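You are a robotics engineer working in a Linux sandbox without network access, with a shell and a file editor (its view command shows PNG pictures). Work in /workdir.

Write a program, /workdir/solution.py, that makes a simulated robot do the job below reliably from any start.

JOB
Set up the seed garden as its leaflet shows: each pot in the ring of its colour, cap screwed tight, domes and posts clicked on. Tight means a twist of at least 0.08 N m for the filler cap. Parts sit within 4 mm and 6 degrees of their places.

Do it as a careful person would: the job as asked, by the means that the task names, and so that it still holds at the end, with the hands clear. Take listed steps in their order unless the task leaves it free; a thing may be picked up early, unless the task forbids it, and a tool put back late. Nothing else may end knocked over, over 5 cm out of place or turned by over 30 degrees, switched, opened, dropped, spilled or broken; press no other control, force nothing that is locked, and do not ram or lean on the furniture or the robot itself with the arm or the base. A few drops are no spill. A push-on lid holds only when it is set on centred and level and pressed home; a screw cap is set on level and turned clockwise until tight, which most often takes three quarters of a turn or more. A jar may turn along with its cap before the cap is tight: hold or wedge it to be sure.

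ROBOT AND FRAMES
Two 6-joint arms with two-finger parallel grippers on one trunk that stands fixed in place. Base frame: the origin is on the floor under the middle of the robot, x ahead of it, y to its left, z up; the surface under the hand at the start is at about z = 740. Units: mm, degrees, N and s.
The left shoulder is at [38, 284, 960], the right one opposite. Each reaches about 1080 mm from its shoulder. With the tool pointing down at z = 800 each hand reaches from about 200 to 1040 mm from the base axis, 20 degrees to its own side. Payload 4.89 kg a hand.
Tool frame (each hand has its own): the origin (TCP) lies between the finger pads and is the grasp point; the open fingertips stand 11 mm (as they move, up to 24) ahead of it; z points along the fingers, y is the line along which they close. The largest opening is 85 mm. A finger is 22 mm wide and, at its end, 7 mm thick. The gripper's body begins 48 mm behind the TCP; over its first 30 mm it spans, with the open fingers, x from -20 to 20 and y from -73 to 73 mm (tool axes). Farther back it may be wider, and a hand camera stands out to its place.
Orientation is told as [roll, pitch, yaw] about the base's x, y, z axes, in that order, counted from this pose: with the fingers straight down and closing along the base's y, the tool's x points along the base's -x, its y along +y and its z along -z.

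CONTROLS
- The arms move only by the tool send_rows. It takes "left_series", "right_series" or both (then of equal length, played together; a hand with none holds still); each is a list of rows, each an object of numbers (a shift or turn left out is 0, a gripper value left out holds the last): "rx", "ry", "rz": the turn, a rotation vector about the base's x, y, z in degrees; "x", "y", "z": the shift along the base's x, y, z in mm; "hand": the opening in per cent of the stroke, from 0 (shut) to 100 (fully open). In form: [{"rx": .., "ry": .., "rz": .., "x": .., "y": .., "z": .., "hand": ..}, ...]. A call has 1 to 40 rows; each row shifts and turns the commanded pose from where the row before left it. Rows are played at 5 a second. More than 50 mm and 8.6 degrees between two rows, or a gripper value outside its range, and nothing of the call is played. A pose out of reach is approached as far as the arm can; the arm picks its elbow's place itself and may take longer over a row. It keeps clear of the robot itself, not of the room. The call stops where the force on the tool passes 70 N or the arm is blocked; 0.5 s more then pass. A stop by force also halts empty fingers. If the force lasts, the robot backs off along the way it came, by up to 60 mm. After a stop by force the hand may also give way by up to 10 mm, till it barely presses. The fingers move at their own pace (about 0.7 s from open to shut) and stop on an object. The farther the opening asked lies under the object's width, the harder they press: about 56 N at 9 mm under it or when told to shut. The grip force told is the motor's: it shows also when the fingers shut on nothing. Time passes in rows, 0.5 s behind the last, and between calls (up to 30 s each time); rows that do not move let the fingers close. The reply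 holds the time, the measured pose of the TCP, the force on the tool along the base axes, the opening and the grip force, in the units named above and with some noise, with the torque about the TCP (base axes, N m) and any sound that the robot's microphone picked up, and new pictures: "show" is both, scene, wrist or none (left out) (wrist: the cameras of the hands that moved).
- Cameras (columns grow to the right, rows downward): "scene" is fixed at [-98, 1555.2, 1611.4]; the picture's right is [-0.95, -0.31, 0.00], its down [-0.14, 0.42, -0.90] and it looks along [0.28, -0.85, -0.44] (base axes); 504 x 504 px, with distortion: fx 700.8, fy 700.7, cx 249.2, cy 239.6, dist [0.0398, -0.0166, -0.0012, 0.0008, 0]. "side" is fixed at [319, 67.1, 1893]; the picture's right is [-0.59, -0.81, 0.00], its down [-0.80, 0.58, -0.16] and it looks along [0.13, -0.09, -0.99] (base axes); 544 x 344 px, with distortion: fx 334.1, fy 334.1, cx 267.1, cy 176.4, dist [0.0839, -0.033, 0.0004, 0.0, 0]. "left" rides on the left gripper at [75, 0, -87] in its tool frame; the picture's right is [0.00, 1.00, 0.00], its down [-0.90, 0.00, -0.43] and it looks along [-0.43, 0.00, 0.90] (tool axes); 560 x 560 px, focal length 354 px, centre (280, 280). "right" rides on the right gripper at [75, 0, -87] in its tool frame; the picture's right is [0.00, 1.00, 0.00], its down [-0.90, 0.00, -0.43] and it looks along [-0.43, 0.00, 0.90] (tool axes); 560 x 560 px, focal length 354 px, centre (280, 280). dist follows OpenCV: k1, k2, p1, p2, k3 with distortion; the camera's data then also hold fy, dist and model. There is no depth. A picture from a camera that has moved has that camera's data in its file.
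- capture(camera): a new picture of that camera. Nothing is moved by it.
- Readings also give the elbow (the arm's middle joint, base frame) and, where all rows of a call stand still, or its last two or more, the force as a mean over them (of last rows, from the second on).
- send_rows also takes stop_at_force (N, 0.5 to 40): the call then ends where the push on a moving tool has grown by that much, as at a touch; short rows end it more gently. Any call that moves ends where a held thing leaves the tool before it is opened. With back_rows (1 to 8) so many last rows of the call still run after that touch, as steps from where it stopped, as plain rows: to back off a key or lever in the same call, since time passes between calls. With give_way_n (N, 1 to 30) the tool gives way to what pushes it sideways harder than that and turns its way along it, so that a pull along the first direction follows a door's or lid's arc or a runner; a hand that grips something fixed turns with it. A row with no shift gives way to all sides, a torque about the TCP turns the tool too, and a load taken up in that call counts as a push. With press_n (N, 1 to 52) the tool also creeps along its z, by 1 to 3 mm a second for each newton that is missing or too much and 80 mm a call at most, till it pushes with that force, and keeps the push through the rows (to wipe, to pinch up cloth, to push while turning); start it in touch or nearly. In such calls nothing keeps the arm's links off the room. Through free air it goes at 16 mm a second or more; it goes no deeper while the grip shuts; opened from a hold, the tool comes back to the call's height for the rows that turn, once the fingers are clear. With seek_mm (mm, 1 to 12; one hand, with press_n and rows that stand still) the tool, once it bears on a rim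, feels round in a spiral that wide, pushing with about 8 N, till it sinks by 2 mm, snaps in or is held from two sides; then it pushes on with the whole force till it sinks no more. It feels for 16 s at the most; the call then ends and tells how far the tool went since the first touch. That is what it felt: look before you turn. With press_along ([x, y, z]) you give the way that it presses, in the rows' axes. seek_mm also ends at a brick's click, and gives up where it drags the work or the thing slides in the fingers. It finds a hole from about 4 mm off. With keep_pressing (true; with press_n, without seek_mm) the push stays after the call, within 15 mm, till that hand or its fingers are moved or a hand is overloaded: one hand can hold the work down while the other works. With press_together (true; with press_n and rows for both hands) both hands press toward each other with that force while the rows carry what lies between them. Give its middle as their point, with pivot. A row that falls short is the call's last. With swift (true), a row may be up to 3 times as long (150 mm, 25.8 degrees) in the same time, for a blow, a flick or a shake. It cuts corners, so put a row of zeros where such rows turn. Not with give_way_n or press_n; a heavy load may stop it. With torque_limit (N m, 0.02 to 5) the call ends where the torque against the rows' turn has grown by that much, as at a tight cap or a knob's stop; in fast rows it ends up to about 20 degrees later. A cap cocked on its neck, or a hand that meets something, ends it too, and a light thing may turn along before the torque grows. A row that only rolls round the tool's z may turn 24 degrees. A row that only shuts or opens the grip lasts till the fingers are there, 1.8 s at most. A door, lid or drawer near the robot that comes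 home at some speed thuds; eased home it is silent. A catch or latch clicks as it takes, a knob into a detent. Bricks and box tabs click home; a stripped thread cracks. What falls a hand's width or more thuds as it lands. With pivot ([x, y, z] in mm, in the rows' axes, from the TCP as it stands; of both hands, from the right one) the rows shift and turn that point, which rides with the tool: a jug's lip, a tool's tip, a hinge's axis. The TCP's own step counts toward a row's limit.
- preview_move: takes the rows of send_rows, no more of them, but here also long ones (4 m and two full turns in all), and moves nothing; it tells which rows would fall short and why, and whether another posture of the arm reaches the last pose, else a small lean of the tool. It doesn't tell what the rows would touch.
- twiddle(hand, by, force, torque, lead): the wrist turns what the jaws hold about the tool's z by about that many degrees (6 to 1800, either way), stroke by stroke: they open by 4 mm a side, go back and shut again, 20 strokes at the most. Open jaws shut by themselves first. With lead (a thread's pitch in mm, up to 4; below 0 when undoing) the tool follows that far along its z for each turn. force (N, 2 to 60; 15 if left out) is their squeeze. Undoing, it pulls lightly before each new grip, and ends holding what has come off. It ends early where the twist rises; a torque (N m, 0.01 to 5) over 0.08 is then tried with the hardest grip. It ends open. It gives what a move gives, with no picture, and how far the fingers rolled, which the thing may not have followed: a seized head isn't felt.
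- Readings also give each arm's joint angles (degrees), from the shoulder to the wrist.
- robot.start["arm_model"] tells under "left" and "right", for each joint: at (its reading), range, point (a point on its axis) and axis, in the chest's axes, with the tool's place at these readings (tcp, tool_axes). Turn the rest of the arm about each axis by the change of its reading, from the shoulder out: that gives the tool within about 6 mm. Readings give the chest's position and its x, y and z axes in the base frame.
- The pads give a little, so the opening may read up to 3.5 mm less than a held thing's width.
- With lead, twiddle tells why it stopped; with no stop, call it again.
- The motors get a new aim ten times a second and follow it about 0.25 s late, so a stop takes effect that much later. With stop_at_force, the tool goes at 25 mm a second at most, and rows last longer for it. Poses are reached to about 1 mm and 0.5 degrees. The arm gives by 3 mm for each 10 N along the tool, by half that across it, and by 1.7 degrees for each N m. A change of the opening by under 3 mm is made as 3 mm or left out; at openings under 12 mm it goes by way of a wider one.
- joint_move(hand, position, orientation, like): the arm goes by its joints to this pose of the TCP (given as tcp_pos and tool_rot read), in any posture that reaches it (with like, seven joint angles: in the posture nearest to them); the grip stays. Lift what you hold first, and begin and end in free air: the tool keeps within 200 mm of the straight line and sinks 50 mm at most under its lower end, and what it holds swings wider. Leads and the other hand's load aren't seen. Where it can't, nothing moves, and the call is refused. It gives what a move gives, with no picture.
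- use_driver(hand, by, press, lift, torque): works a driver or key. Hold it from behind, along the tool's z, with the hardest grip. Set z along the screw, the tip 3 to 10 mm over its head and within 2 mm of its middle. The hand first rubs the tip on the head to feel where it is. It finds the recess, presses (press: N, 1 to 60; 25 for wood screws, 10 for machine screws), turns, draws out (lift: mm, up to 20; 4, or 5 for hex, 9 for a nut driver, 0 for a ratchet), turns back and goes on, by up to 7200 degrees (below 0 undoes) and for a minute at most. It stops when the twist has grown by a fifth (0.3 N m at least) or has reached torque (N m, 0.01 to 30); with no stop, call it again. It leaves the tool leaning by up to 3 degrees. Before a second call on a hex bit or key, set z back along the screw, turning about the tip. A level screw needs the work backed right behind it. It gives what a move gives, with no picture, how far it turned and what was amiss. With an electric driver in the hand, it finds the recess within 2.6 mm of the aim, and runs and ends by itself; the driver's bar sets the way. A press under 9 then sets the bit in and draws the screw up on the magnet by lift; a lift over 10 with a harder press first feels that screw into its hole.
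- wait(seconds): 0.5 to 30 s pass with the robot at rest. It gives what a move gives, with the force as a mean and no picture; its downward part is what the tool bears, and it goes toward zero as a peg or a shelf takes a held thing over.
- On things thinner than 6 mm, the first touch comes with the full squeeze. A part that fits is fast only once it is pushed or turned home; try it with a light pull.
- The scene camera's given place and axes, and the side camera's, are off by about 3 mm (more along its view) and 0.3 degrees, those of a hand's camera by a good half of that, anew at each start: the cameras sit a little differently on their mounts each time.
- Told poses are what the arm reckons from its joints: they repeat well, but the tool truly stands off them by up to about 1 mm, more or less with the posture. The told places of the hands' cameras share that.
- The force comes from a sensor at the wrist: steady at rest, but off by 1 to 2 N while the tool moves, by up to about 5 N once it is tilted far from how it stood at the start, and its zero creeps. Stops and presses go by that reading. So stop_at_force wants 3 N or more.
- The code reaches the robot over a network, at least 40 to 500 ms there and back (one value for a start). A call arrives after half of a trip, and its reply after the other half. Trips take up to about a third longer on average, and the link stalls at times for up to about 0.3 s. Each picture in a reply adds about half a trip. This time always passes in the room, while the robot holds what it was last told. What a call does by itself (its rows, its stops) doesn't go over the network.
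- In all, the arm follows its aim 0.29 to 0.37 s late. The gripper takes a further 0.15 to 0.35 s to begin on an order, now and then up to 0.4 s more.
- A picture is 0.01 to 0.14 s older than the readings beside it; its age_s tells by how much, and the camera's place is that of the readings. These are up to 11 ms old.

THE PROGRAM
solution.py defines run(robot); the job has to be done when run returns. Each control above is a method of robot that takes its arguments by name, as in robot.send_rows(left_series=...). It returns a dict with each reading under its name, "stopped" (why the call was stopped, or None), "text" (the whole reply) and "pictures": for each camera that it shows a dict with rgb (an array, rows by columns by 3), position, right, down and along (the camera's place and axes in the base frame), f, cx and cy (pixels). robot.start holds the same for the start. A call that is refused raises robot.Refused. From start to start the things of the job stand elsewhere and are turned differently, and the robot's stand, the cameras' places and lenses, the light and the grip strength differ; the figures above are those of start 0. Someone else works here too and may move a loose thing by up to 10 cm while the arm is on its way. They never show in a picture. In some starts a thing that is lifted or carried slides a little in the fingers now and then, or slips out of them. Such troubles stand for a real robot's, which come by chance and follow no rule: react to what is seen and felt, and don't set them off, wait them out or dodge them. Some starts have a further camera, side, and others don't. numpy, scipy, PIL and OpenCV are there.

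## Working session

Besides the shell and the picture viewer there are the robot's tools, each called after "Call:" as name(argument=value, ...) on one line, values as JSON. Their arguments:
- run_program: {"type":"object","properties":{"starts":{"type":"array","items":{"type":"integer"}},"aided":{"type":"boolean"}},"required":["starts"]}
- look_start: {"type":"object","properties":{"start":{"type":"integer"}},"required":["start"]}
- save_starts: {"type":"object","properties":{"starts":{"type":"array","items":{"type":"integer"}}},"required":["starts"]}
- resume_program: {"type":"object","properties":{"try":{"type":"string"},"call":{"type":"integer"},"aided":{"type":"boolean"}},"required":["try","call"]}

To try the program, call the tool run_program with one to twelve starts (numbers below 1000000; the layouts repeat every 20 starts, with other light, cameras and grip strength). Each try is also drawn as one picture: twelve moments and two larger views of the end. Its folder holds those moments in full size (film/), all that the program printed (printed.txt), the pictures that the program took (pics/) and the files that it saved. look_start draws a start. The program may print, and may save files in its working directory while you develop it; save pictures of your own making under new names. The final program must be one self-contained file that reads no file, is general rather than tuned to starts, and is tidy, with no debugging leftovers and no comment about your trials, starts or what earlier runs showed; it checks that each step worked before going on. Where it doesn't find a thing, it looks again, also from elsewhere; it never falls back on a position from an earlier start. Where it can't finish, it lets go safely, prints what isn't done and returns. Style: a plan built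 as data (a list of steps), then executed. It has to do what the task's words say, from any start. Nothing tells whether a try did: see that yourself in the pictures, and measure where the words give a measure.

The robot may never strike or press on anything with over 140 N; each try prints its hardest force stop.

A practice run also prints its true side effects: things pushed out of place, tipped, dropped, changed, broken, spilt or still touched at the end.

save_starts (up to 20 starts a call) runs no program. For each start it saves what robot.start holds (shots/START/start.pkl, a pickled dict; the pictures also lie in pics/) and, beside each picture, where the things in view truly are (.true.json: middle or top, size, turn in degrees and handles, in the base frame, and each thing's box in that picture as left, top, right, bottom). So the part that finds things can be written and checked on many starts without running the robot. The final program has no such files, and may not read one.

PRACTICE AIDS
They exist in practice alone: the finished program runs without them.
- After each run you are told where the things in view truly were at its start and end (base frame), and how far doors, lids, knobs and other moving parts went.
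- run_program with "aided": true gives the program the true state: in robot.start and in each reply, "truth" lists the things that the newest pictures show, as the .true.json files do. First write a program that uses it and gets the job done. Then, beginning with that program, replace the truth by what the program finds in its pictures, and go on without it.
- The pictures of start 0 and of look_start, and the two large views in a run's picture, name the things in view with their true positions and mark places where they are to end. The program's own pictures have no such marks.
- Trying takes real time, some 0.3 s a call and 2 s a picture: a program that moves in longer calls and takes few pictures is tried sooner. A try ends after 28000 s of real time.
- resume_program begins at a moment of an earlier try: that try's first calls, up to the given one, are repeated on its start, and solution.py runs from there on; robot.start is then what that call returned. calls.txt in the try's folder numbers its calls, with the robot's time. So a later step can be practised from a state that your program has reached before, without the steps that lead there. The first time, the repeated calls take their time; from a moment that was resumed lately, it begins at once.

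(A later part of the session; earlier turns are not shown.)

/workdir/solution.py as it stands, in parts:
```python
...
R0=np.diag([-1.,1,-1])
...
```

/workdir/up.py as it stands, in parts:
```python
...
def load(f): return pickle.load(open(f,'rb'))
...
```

View /workdir/v/a.png

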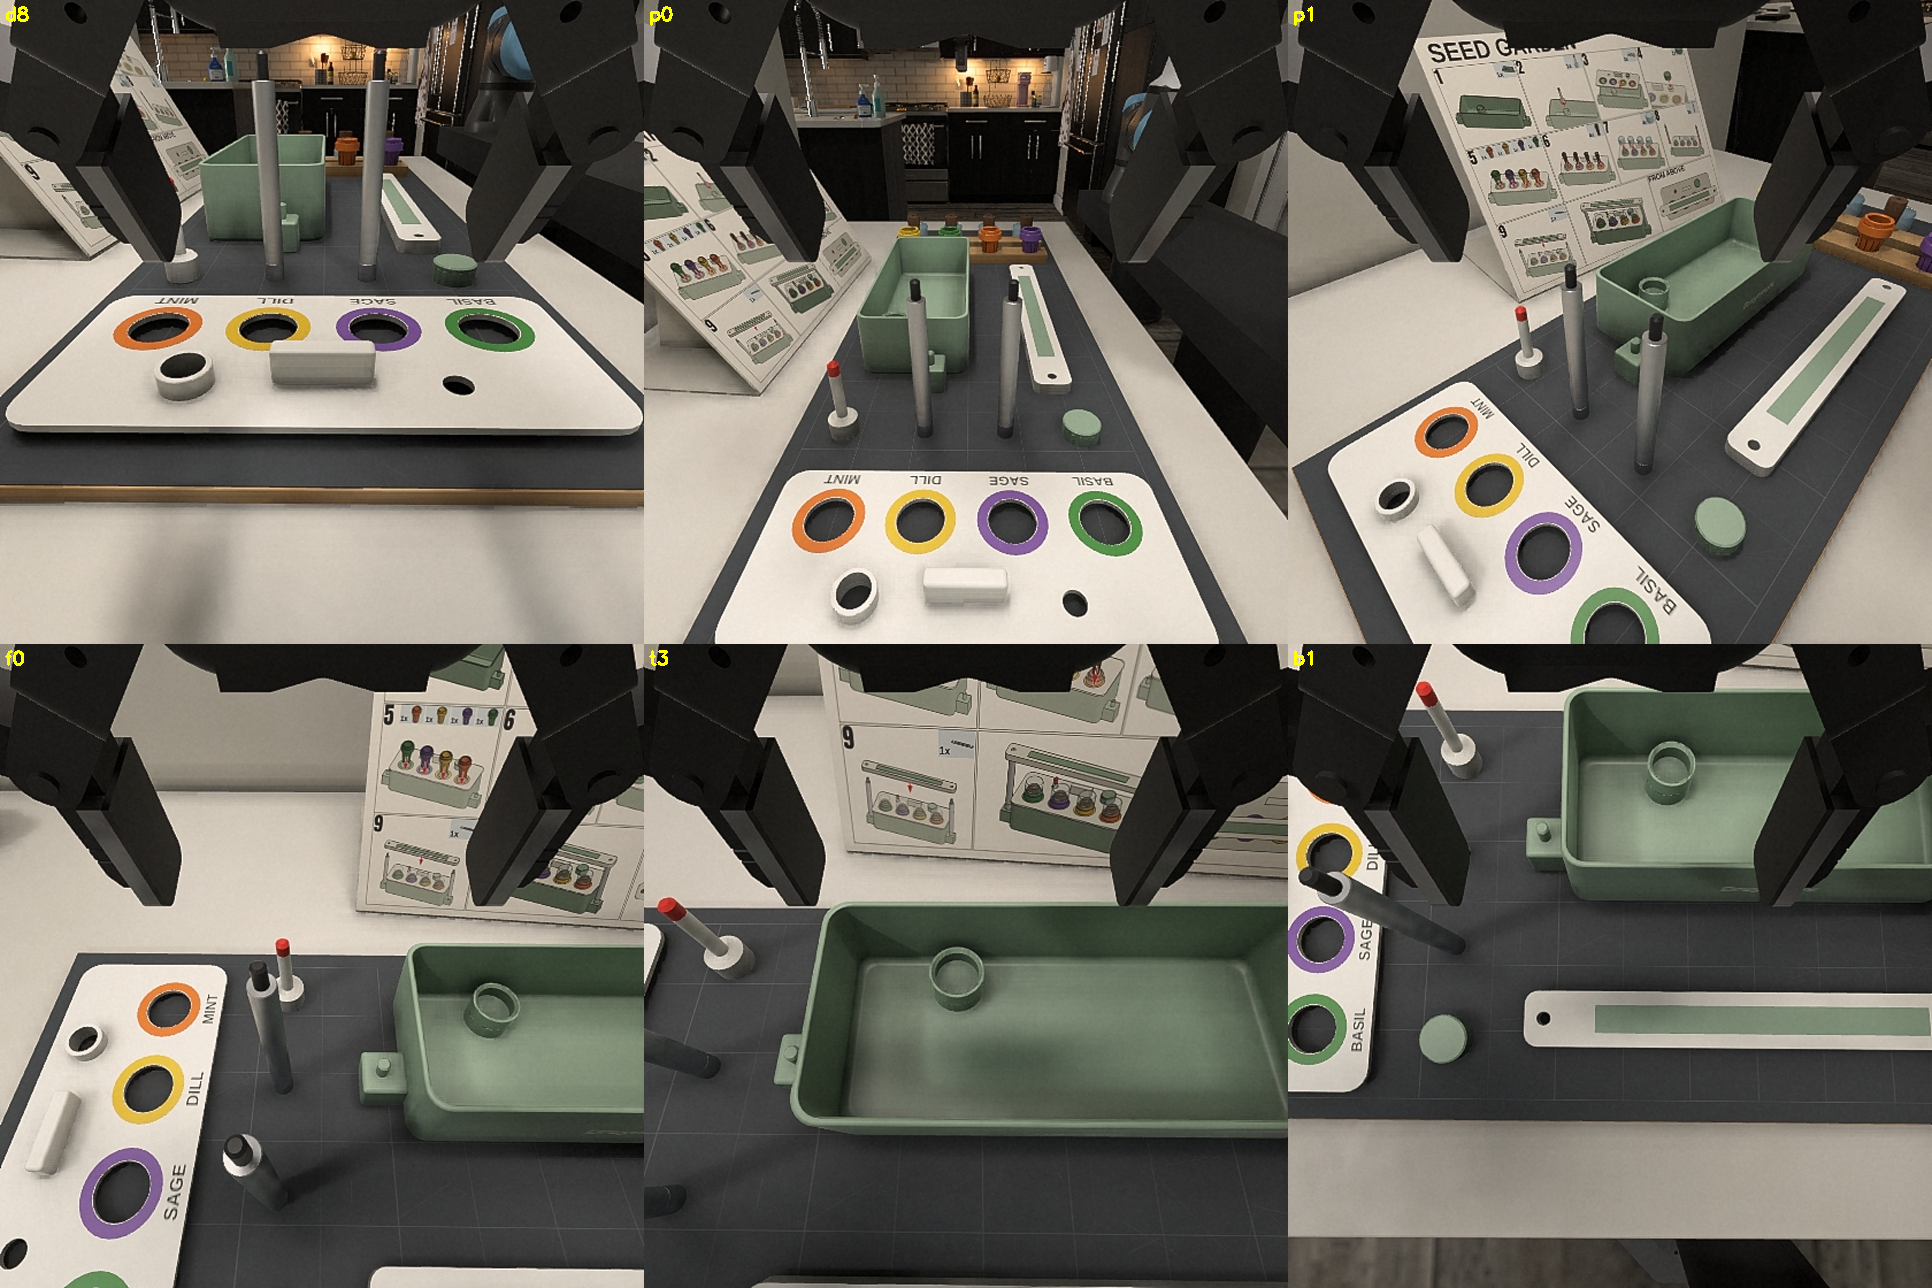

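View /workdir/v/b.png

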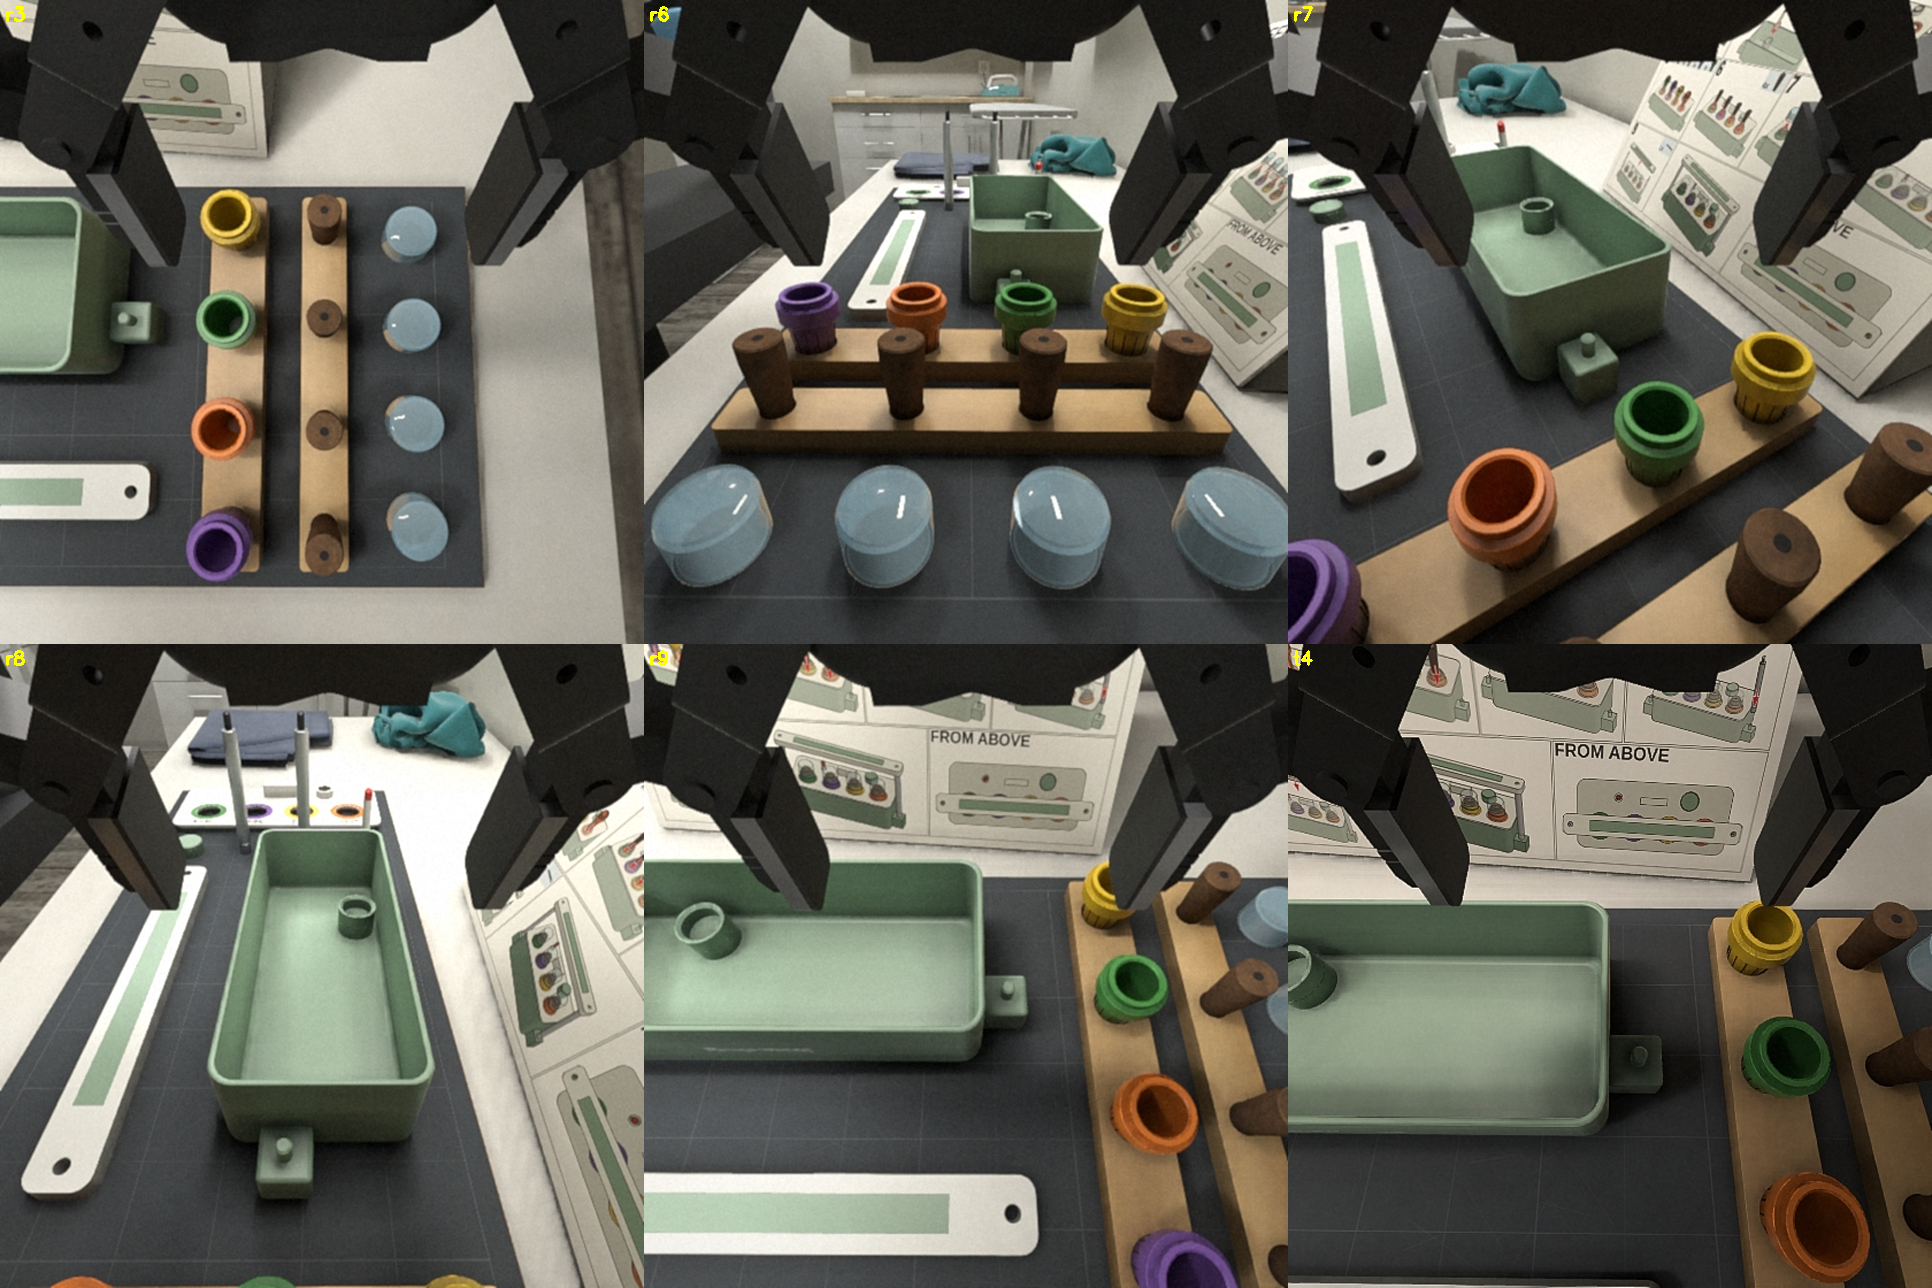

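```bash
cd /workdir; cat > m0.py <<'E'
# offline measuring tools
import pickle,numpy as np,cv2
from scipy.spatial.transform import Rotation as Rot
from scipy.optimize import least_squares
from scipy.ndimage import map_coordinates
class Cam:
    def __init__(s,p):
        if isinstance(p,str): s.name=p; p=pickle.load(open(p,'rb'))
        s.p=p; s.C0=np.array(p['position'],float); R=np.array([p['right'],p['down'],p['along']],float).T
        u,_,vt=np.linalg.svd(R); s.R0=u@vt; s.f0=p['f']; s.c=np.array([p['cx'],p['cy']])-0.5
        s.img=cv2.GaussianBlur(p['rgb'].astype(np.float32),(0,0),0.6); s.hand=p.get('hand'); s.set(np.zeros(7))
    def set(s,k):
        s.C=s.C0+s.R0@k[:3]; s.R=s.R0@Rot.from_rotvec(np.radians(k[3:6])).as_matrix(); s.f=s.f0*(1+k[6]/100 if len(k)>6 else 1)
    def proj(s,P):
        q=(np.asarray(P,float)-s.C)@s.R; return s.f*q[...,:2]/q[...,2:]+s.c
    def back(s,uv,z):
        d=s.R@np.r_[(np.array(uv)-s.c)/s.f,1]; return s.C+d*(z-s.C[2])/d[2]
    def rect(s,x0,x1,y0,y1,z,k):
        X,Y=np.meshgrid(np.arange(x1,x0,-1/k),np.arange(y1,y0,-1/k),indexing='ij')
        uv=s.proj(np.stack([X,Y,np.full_like(X,z)],-1)).astype(np.float32)
        im=cv2.remap(s.p['rgb'][:,:,::-1].copy(),uv[...,0],uv[...,1],cv2.INTER_CUBIC)
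        for x in range(int(np.ceil(x0/20)*20),int(x1),20):
            r=int((x1-x)*k); cv2.line(im,(0,r),(12,r),(0,0,255)); cv2.putText(im,str(x),(12,r+4),0,0.4,(0,0,255))
        for y in range(int(np.ceil(y0/20)*20),int(y1),20):
            c=int((y1-y)*k); cv2.line(im,(c,0),(c,12),(0,0,255)); cv2.putText(im,str(y),(c-12,24),0,0.4,(0,0,255))
        return im
def circle(c,r,n=48,cam=None,side=0):
    a=np.arange(n)*2*np.pi/n; u=np.c_[np.cos(a),np.sin(a),0*a]
    P=np.array(c)+r*u; T=np.c_[-u[:,1],u[:,0],0*a]
    vis=np.ones(n,bool)
    if side:
        d=cam.C-P; d/=np.linalg.norm(d,axis=1)[:,None]; vis=side*(d*u).sum(1)>0.1
    return P,T,vis
def line(a,b,n=20):
    a=np.array(a,float);b=np.array(b,float); t=(np.arange(n)+.5)/n
    return a+t[:,None]*(b-a),np.tile((b-a)/np.linalg.norm(b-a),(n,1)),np.ones(n,bool)
def sil(c,r0,z0,r1,z1,cam,n=10):
    d=cam.C[:2]-c[:2]; D=np.linalg.norm(d); az=np.arctan2(d[1],d[0]); k=(r1-r0)/(z1-z0)
    cs=np.clip((r0+k*(cam.C[2]-z0))/D,-1,1); out=[]
    for sg in(1,-1):
        a=az+sg*np.arccos(cs); u=np.array([np.cos(a),np.sin(a)])
        P,T,v=line(np.r_[c[:2]+r0*u,z0],np.r_[c[:2]+r1*u,z1],n); out.append((P,T,v&(abs(cs)<0.95)))
    return cat(out)
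def cat(L): return tuple(np.concatenate([l[i] for l in L]) for i in range(3))
def place(e,x,y,yaw):
    R=Rot.from_euler('z',yaw,degrees=True).as_matrix(); return e[0]@R.T+[x,y,0],e[1]@R.T,e[2]
def free(cam,uv):
    u,v=uv.T; ok=(u>4)&(u<555)&(v>4)&(v<555)
    return ok&~((v>325)&(np.abs(u-280)>118-(v-330)*-0.0))&(v<495)
def search(cam,P,T,half):
    uv=cam.proj(P); t=cam.proj(P+0.01*T)-uv; t/=np.linalg.norm(t,axis=1)[:,None]; n=np.c_[t[:,1],-t[:,0]]
    o=np.arange(-half-1,half+1.01,0.5); pr=0
    for s in(-1,0,1):
        q=(uv[:,None]+o[None,:,None]*n[:,None]+s*t[:,None]); pr=pr+np.stack([map_coordinates(cam.img[...,c],[q[...,1],q[...,0]],order=1,mode='nearest') for c in range(3)],-1)/3
    g=np.linalg.norm(pr[:,2:]-pr[:,:-2],axis=2); o=o[1:-1]
    pk=(g[:,1:-1]>=g[:,:-2])&(g[:,1:-1]>g[:,2:]); sc=g[:,1:-1]*pk*np.exp(-0.5*(o[1:-1]/half)**2*2); i=sc.argmax(1)+1; r=np.arange(len(i))
    a,b,c=g[r,i-1],g[r,i],g[r,i+1]; off=o[i]+0.25*(a-c)/np.minimum(a-2*b+c,-1e-6)
    return uv+off[:,None]*n,n,(sc.max(1)>5)&free(cam,uv)
def fit(cams,model,par,fixed=(),halves=(6,4,3,2,2),cal=None,calfree=(),show=True):
    names=[k for k in par if k not in fixed]; par=dict(par); cal={h:np.array(v,float) for h,v in (cal or {'left':np.zeros(7),'right':np.zeros(7)}).items()}
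    def unpack(x):
        p=dict(par); p.update(zip(names,x)); c={h:v.copy() for h,v in cal.items()}
        for (h,i),v in zip(calfree,x[len(names):]): c[h][i]=v
        for cam in cams: cam.set(c[cam.hand])
        return p,c
    x=np.array([par[k] for k in names]+[cal[h][i] for h,i in calfree],float); x0=x.copy()
    for half in halves:
        p,c=unpack(x); obs=[]
        for cam in cams:
            P,T,v=model(p,cam); q,n,ok=search(cam,P,T,half); obs.append((q,n,ok&v))
        def res(x):
            p,c=unpack(x); return np.concatenate([((cam.proj(model(p,cam)[0][ok])-q[ok])*n[ok]).sum(1) for cam,(q,n,ok) in zip(cams,obs)]+[(x-x0)*0.01])
        r=least_squares(res,x,loss='cauchy',f_scale=half/6,max_nfev=15,x_scale=1.0); x=r.x
    p,c=unpack(x); rr=res(x)
    if show: print({k:round(float(v),2) for k,v in p.items()},{h:np.round(v,2).tolist() for h,v in c.items()},'med',np.median(abs(rr)).round(3),len(rr))
    return p,c
def draw(cam,e,pad=20,size=640):
    uv=cam.proj(e[0][e[2]]); ok=(uv>0).all(1)&(uv<560).all(1); uv=uv[ok]
    if len(uv)==0: return np.zeros((size,size,3),np.uint8)
    m=(uv.min(0)+uv.max(0))/2; k=size/((uv.max(0)-uv.min(0)).max()+2*pad)
    M=np.array([[-k,0,size/2+k*m[0]],[0,-k,size/2+k*m[1]]]); im=cv2.warpAffine(cam.p['rgb'][:,:,::-1].copy(),M,(size,size),flags=cv2.INTER_CUBIC)
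    for q in uv@M[:,:2].T+M[:,2]: cv2.circle(im,tuple(np.round(q*16).astype(int)),14,(255,0,255),-1,cv2.LINE_AA,4)
    return im
def sheet(ims,out,nc=3):
    ims=list(ims)
    while len(ims)%nc: ims.append(np.zeros_like(ims[0]))
    cv2.imwrite(out,np.vstack([np.hstack(ims[i:i+nc]) for i in range(0,len(ims),nc)]))
D='runs/003_start0/'
def cams(*n): return [Cam(D+a+'.pkl') for a in n]
E
python3 - <<'E'
from m0 import *
c=cams('d6','t1','b0')
a=c[0].rect(310,620,360,510,759,3); b=c[1].rect(310,620,-100,280,825,3)
cv2.imwrite('v/a.png',np.hstack([a,b]))
E
```

```text
(no output)
```

View /workdir/v/a.png

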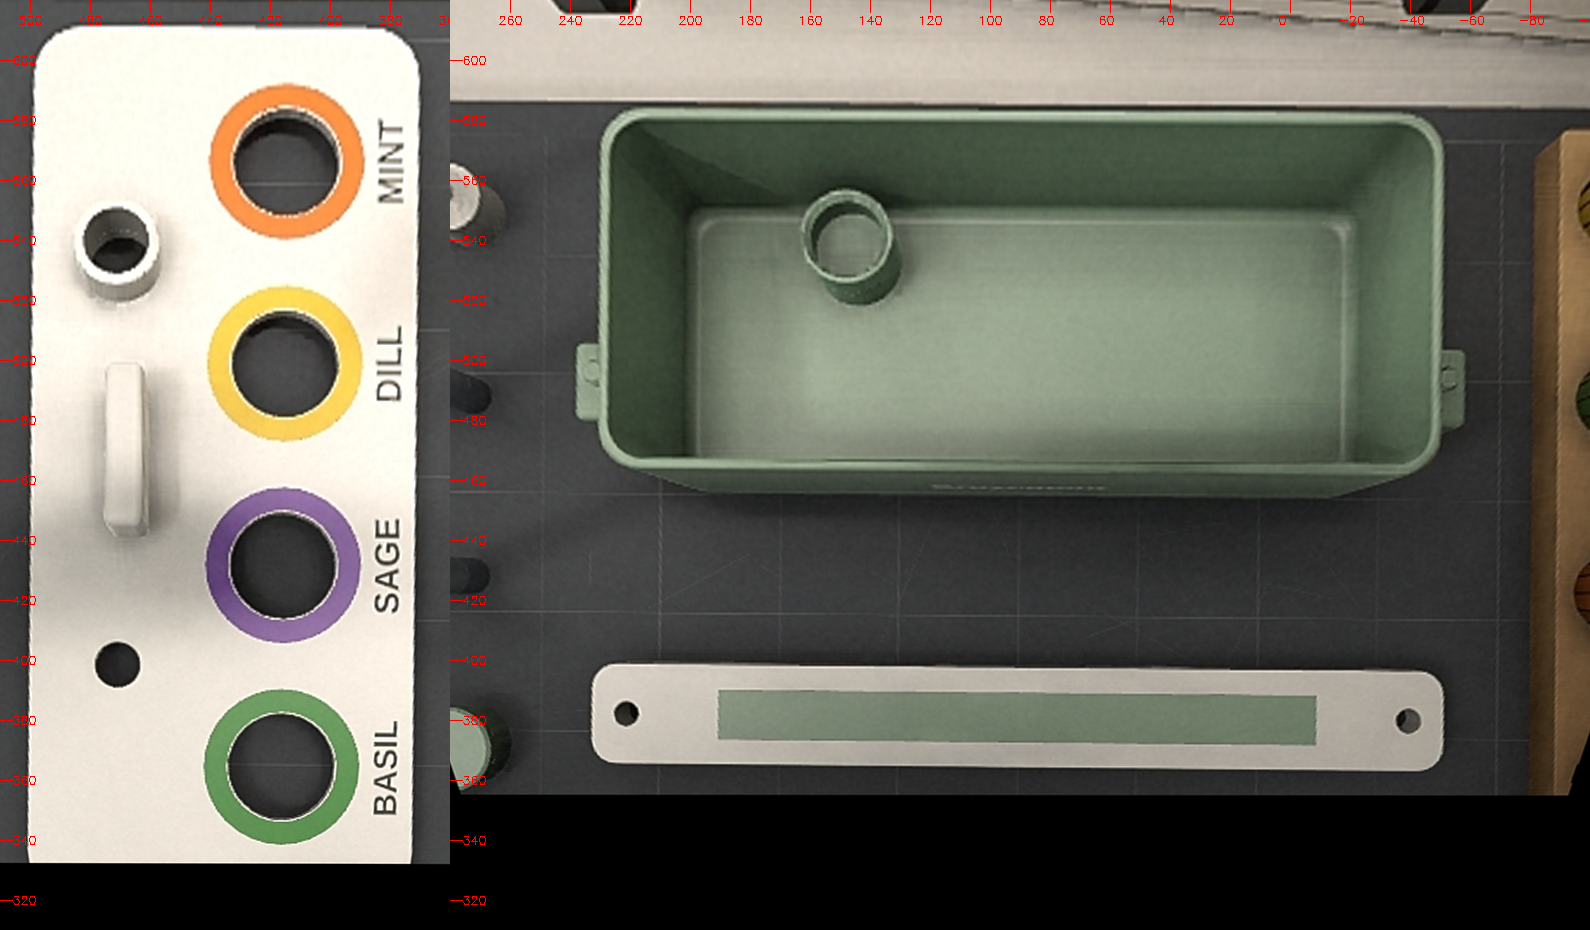

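```bash
cd /workdir; cat > m1.py <<'E'
from m0 import *
def loc(p,u,v,z): 
    a=np.radians(p['yaw']); return np.array([p['x']+u*np.cos(a)-v*np.sin(a),p['y']+u*np.sin(a)+v*np.cos(a),z])
def deck(p,cam):
    L=[circle(loc(p,k*p['pitch']+p['u0'],p['rv'],p['z']),p['ro']) for k in(-1.5,-.5,.5,1.5)]
    L+=[circle(loc(p,p['hu'],p['hv'],p['z']),p['hr'],24)]
    L+=[circle(loc(p,p['nu'],p['nv'],p['nz']),p['nri'],24)]
    z=p['z']
    for s in(1,-1):
        for a,b,nrm in(((-120,s*p['W']),(120,s*p['W']),(0,s)),((s*p['L'],-40),(s*p['L'],40),(s,0))):
            e=line(loc(p,*a,z),loc(p,*b,z)); n=loc(p,*nrm,0)-loc(p,0,0,0); L.append((e[0],e[1],(cam.C-e[0])@n<0))
    return cat(L)
if __name__=='__main__':
    C=cams('d0','d1','d2','d3','d4','d5','d6','d7','d8','p0','p1','p2')
    par=dict(x=466,y=436,yaw=0,z=759,pitch=67,u0=0,rv=-21,ro=25.5,hu=-67,hv=35,hr=7.5,nu=67,nv=35,nz=770,nri=10,W=63,L=143)
    p,c=fit(C,deck,par,fixed=['u0'])
    p,c=fit(C,deck,p,fixed=['u0'],calfree=[('left',i) for i in range(6)])
    p2,c2=fit(C,deck,p,fixed=['u0'],cal=c,calfree=[('left',i) for i in range(7)])
    for cam in C:
        print(cam.name[-6:],end=' '); q,_=fit([cam],deck,p,fixed=[k for k in p if k not in('x','y','yaw','z')],cal=c,show=False,halves=(4,2,2)); print({k:round(q[k],2) for k in('x','y','yaw','z')})
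    sheet([draw(cam,deck(p,cam)) for cam in C[:9]],'v/a.png')
E
time python3 m1.py
```

```text
{'x': 464.95, 'y': 436.1, 'yaw': -0.42, 'z': 760.09, 'pitch': 66.58, 'u0': 0.0, 'rv': -20.27, 'ro': 25.59, 'hu': -66.58, 'hv': 34.2, 'hr': 7.42, 'nu': 66.8, 'nv': 34.18, 'nz': 770.98, 'nri': 10.21, 'W': 63.51, 'L': 144.03} {'left': [0.0, 0.0, 0.0, 0.0, 0.0, 0.0, 0.0], 'right': [0.0, 0.0, 0.0, 0.0, 0.0, 0.0, 0.0]} med 0.575 3497
{'x': 465.21, 'y': 436.91, 'yaw': -0.33, 'z': 761.31, 'pitch': 66.1, 'u0': 0.0, 'rv': -20.0, 'ro': 25.4, 'hu': -66.08, 'hv': 34.13, 'hr': 7.35, 'nu': 66.11, 'nv': 34.09, 'nz': 772.28, 'nri': 10.21, 'W': 63.09, 'L': 143.17} {'left': [-0.2, 0.65, 1.75, 0.08, 0.29, -0.05, 0.0], 'right': [0.0, 0.0, 0.0, 0.0, 0.0, 0.0, 0.0]} med 0.118 3636
{'x': 465.22, 'y': 436.93, 'yaw': -0.34, 'z': 761.3, 'pitch': 66.11, 'u0': 0.0, 'rv': -20.01, 'ro': 25.4, 'hu': -66.08, 'hv': 34.12, 'hr': 7.34, 'nu': 66.1, 'nv': 34.09, 'nz': 772.3, 'nri': 10.21, 'W': 63.11, 'L': 143.19} {'left': [-0.12, 0.63, 2.34, 0.08, 0.27, -0.05, -0.22], 'right': [0.0, 0.0, 0.0, 0.0, 0.0, 0.0, 0.0]} med 0.111 3636
d0.pkl {'x': np.float64(465.17), 'y': np.float64(437.14), 'yaw': np.float64(-0.32), 'z': np.float64(761.09)}
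d1.pkl {'x': np.float64(465.32), 'y': np.float64(436.83), 'yaw': np.float64(-0.35), 'z': np.float64(761.04)}
d2.pkl {'x': np.float64(465.28), 'y': np.float64(436.98), 'yaw': np.float64(-0.34), 'z': np.float64(761.28)}
d3.pkl {'x': np.float64(465.3), 'y': np.float64(436.77), 'yaw': np.float64(-0.34), 'z': np.float64(761.48)}
d4.pkl {'x': np.float64(465.26), 'y': np.float64(436.99), 'yaw': np.float64(-0.34), 'z': np.float64(761.14)}
d5.pkl {'x': np.float64(464.91), 'y': np.float64(436.89), 'yaw': np.float64(-0.35), 'z': np.float64(761.39)}
d6.pkl {'x': np.float64(465.23), 'y': np.float64(436.81), 'yaw': np.float64(-0.33), 'z': np.float64(761.45)}
d7.pkl {'x': np.float64(465.15), 'y': np.float64(437.29), 'yaw': np.float64(-0.36), 'z': np.float64(761.4)}
d8.pkl {'x': np.float64(465.19), 'y': np.float64(436.83), 'yaw': np.float64(-0.36), 'z': np.float64(761.37)}
p0.pkl {'x': np.float64(465.22), 'y': np.float64(437.07), 'yaw': np.float64(-0.32), 'z': np.float64(761.37)}
p1.pkl {'x': np.float64(465.32), 'y': np.float64(436.67), 'yaw': np.float64(-0.33), 'z': np.float64(761.21)}
p2.pkl {'x': np.float64(465.32), 'y': np.float64(437.05), 'yaw': np.float64(-0.32), 'z': np.float64(760.84)}
real	0m9.279s
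user	0m16.112s
sys	0m0.112s
```

```bash
cd /workdir; cat > m2.py <<'E'
from m0 import *
from m1 import loc
CAL={'left':[-0.2,0.65,1.75,0.08,0.29,-0.05,0],'right':[0]*7}
def tri(obs):
    A=np.zeros((3,3));b=np.zeros(3)
    for cam,uv in obs:
        d=cam.R@np.r_[(np.array(uv)-cam.c)/cam.f,1]; d/=np.linalg.norm(d); M=np.eye(3)-np.outer(d,d); A+=M;b+=M@cam.C
    return np.linalg.solve(A,b)
def g(u,v,col,row): return (559.5-(u-644*col+.5)/1.15,559.5-(v-644*row+.5)/1.15)
if __name__=='__main__':
    d8,p0,p1,f0,t3,b1=C=cams('d8','p0','p1','f0','t3','b1')
    for c in C:c.set(np.array(CAL['left']))
    print('post far tip',tri([(d8,g(261,50,0,0)),(p0,g(914,281,1,0)),(p1,g(1569,266,2,0)),(f0,g(257,968,0,1))]))
    print('post near tip',tri([(d8,g(380,50,0,0)),(p0,g(1014,282,1,0)),(p1,g(1657,318,2,0)),(f0,g(235,1143,0,1)),(b1,g(1311,877,2,1))]))
    print('float',tri([(p0,g(833,364,1,0)),(p1,g(1522,310,2,0)),(f0,g(282,943,0,1)),(t3,g(667,904,1,1))]))
    print('sleeve',tri([(p1,g(1653,286,2,0)),(f0,g(496,1001,0,1)),(t3,g(957,970,1,1)),(b1,g(1671,763,2,1))]))
    print('peg',tri([(p1,g(1635,342,2,0)),(f0,g(383,1065,0,1)),(b1,g(1543,828,2,1)),(p0,g(931,354,1,0))]))
    print('cap',tri([(p1,g(1720,520,2,0)),(b1,g(1443,1037,2,1)),(p0,g(1082,421,1,0))]))
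E
python3 m2.py
cat > m3.py <<'E'
from m2 import *
def post(p,cam):
    c=np.array([p['x'],p['y']])
    return cat([circle([*c,p['zt']],p['rt'],16),circle([*c,p['zs']],p['rs'],24,cam,1),sil(c,p['rt'],p['zs']+5,p['rt'],p['zt']-2,cam,6),sil(c,p['r'],800,p['r'],p['zs']-3,cam,20),circle([*c,p['zb']],p['r'],24,cam,1)])
def flo(p,cam):
    c=np.array([p['x'],p['y']])
    return cat([circle([*c,p['zt']],p['rt'],16,cam,-1),sil(c,p['rt'],p['zr']+1,p['rt'],p['zt']-1,cam,6),circle([*c,p['zr']],p['rt'],16,cam,1),sil(c,p['r'],790,p['r'],p['zr']-3,cam,12),circle([*c,p['zb']],p['rb'],24),sil(c,p['rb'],752,p['rb'],p['zb']-1,cam,6),circle([*c,p['z0']],p['rb'],24,cam,1)])
def cap(p,cam):
    c=np.array([p['x'],p['y']]); return cat([circle([*c,p['zt']],p['r'],36),circle([*c,p['z0']],p['rb'],36,cam,1)])
def tank(p,cam):
    L=[];z=p['z']
    for s in(1,-1):
        for W,Ln in((p['W'],p['L']),(p['Wi'],p['Li'])):
            L+=[line(loc(p,-120,s*W,z),loc(p,120,s*W,z),30),line(loc(p,s*Ln,-40,z),loc(p,s*Ln,40,z),12)]
    c=loc(p,p['su'],p['sv'],p['sz']); L+=[circle(c,p['sri'],30),circle(c,p['sro'],30)]
    return cat(L)
def pegs(p,cam):
    L=[]
    for s in(1,-1):
        c=loc(p,s*p['pu'],p['pv'],p['pz']); ax=loc(p,s,0,0)-loc(p,0,0,0); vis=(cam.C-c)@ax>-0.4*(cam.C[2]-c[2])*0.6
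        e=[circle(c,p['pr'],16),sil(c,p['pr'],p['lz']+2,p['pr'],p['pz']-1,cam,4),line(loc(p,s*p['lu'],p['pv']-11,p['lz']),loc(p,s*p['lu'],p['pv']+11,p['lz']),8)]
        e+=[line(loc(p,s*150,p['pv']+k*p['lw'],p['lz']),loc(p,s*167,p['pv']+k*p['lw'],p['lz']),8) for k in(1,-1)]
        e=cat(e); L.append((e[0],e[1],e[2]&vis))
    return cat(L)
def bar(p,cam):
    L=[];z=p['z']
    for s in(1,-1):
        L+=[circle(loc(p,s*p['hu'],0,z),p['hr'],16),line(loc(p,-110,s*p['gw'],z),loc(p,110,s*p['gw'],z),20),line(loc(p,s*p['gl'],-8,z),loc(p,s*p['gl'],8,z),6)]
        L+=[line(loc(p,-150,s*p['W'],z),loc(p,150,s*p['W'],z),20),line(loc(p,s*p['L'],-10,z),loc(p,s*p['L'],10,z),6)]
    return cat(L)
if __name__=='__main__':
    ims=[]
    def do(model,names,par,**k):
        C=cams(*names); p,c=fit(C,model,par,cal=CAL,**k); ims.extend(draw(cam,model(p,cam),size=400) for cam in C[:3]); return p
    do(post,['d8','p1','f0','p0','p2','b1'],dict(x=433,y=320,zt=916,rt=4,zs=901,rs=8,r=8,zb=751),halves=(5,3,2,2))
    do(post,['d8','p1','f0','p0','p2'],dict(x=503,y=320,zt=916,rt=4,zs=901,rs=8,r=8,zb=751),halves=(5,3,2,2))
    do(flo,['p1','f0','t3','p0','f1','b1'],dict(x=580.5,y=320,zt=831,rt=4.5,zr=821,r=4,zb=770,rb=13,z0=751),halves=(4,3,2,2))
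    do(cap,['p1','b1','d8','p0','p2','d0','d4'],dict(x=360.5,y=321,zt=767,r=17,rb=17,z0=751),halves=(4,3,2,2))
    p=do(tank,['t3','t0','t1','t2','t4','f1'],dict(x=524.5,y=92,yaw=-90.3,z=826,W=60,L=140,Wi=57,Li=137,su=-66,sv=34,sz=785,sri=14,sro=17),halves=(3,2,1.5,1.5))
    do(pegs,['f0','t4','b1','p1','f1','p2'],dict(x=p['x'],y=p['y'],yaw=p['yaw'],pu=157,pv=-20,pz=793,pr=4,lz=781,lu=171,lw=15),fixed=['x','y','yaw'],halves=(4,3,2,2))
    do(bar,['b0','b1','t1','t2','p1'],dict(x=374.5,y=93,yaw=-90.3,z=765,hu=157,hr=5,gw=10,gl=120,W=20,L=171),halves=(4,3,2,2))
    sheet(ims,'v/a.png',6)
E
python3 m3.py
```

```text
post far tip [504.19016414 320.20327691 906.09237599]
post near tip [429.41240129 320.01703154 905.4394744 ]
float [579.1843192  318.55671459 827.94129612]
sleeve [558.98718944 156.92834966 783.75649876]
peg [503.85007226 248.6560345  791.85581283]
cap [359.80921296 320.21668383 765.86433361]
{'x': 429.4, 'y': 320.16, 'zt': 919.78, 'rt': 2.24, 'zs': 897.94, 'rs': 5.16, 'r': 7.42, 'zb': 750.86} {'left': [-0.2, 0.65, 1.75, 0.08, 0.29, -0.05, 0.0], 'right': [0.0, 0.0, 0.0, 0.0, 0.0, 0.0, 0.0]} med 0.289 383
{'x': 504.43, 'y': 319.75, 'zt': 911.32, 'rt': 3.33, 'zs': 902.03, 'rs': 9.37, 'r': 7.43, 'zb': 750.99} {'left': [-0.2, 0.65, 1.75, 0.08, 0.29, -0.05, 0.0], 'right': [0.0, 0.0, 0.0, 0.0, 0.0, 0.0, 0.0]} med 0.295 367
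{'x': 579.79, 'y': 319.25, 'zt': 827.77, 'rt': 4.92, 'zr': 818.64, 'r': 5.06, 'zb': 769.44, 'rb': 13.27, 'z0': 752.04} {'left': [-0.2, 0.65, 1.75, 0.08, 0.29, -0.05, 0.0], 'right': [0.0, 0.0, 0.0, 0.0, 0.0, 0.0, 0.0]} med 0.137 449
{'x': 359.53, 'y': 320.57, 'zt': 765.28, 'r': 16.94, 'rb': 16.72, 'z0': 750.69} {'left': [-0.2, 0.65, 1.75, 0.08, 0.29, -0.05, 0.0], 'right': [0.0, 0.0, 0.0, 0.0, 0.0, 0.0, 0.0]} med 0.174 306
{'x': 524.88, 'y': 91.75, 'yaw': -90.34, 'z': 825.13, 'W': 60.97, 'L': 139.45, 'Wi': 58.29, 'Li': 136.58, 'su': -65.86, 'sv': 32.86, 'sz': 783.89, 'sri': 13.86, 'sro': 17.31} {'left': [-0.2, 0.65, 1.75, 0.08, 0.29, -0.05, 0.0], 'right': [0.0, 0.0, 0.0, 0.0, 0.0, 0.0, 0.0]} med 0.273 1060
{'x': 524.88, 'y': 91.75, 'yaw': -90.34, 'pu': 157.42, 'pv': -21.68, 'pz': 793.37, 'pr': 3.91, 'lz': 779.49, 'lu': 170.53, 'lw': 14.65} {'left': [-0.2, 0.65, 1.75, 0.08, 0.29, -0.05, 0.0], 'right': [0.0, 0.0, 0.0, 0.0, 0.0, 0.0, 0.0]} med 0.322 290
{'x': 373.39, 'y': 92.33, 'yaw': -90.34, 'z': 764.23, 'hu': 157.15, 'hr': 4.81, 'gw': 10.02, 'gl': 120.17, 'W': 20.03, 'L': 171.08} {'left': [-0.2, 0.65, 1.75, 0.08, 0.29, -0.05, 0.0], 'right': [0.0, 0.0, 0.0, 0.0, 0.0, 0.0, 0.0]} med 0.154 658
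```

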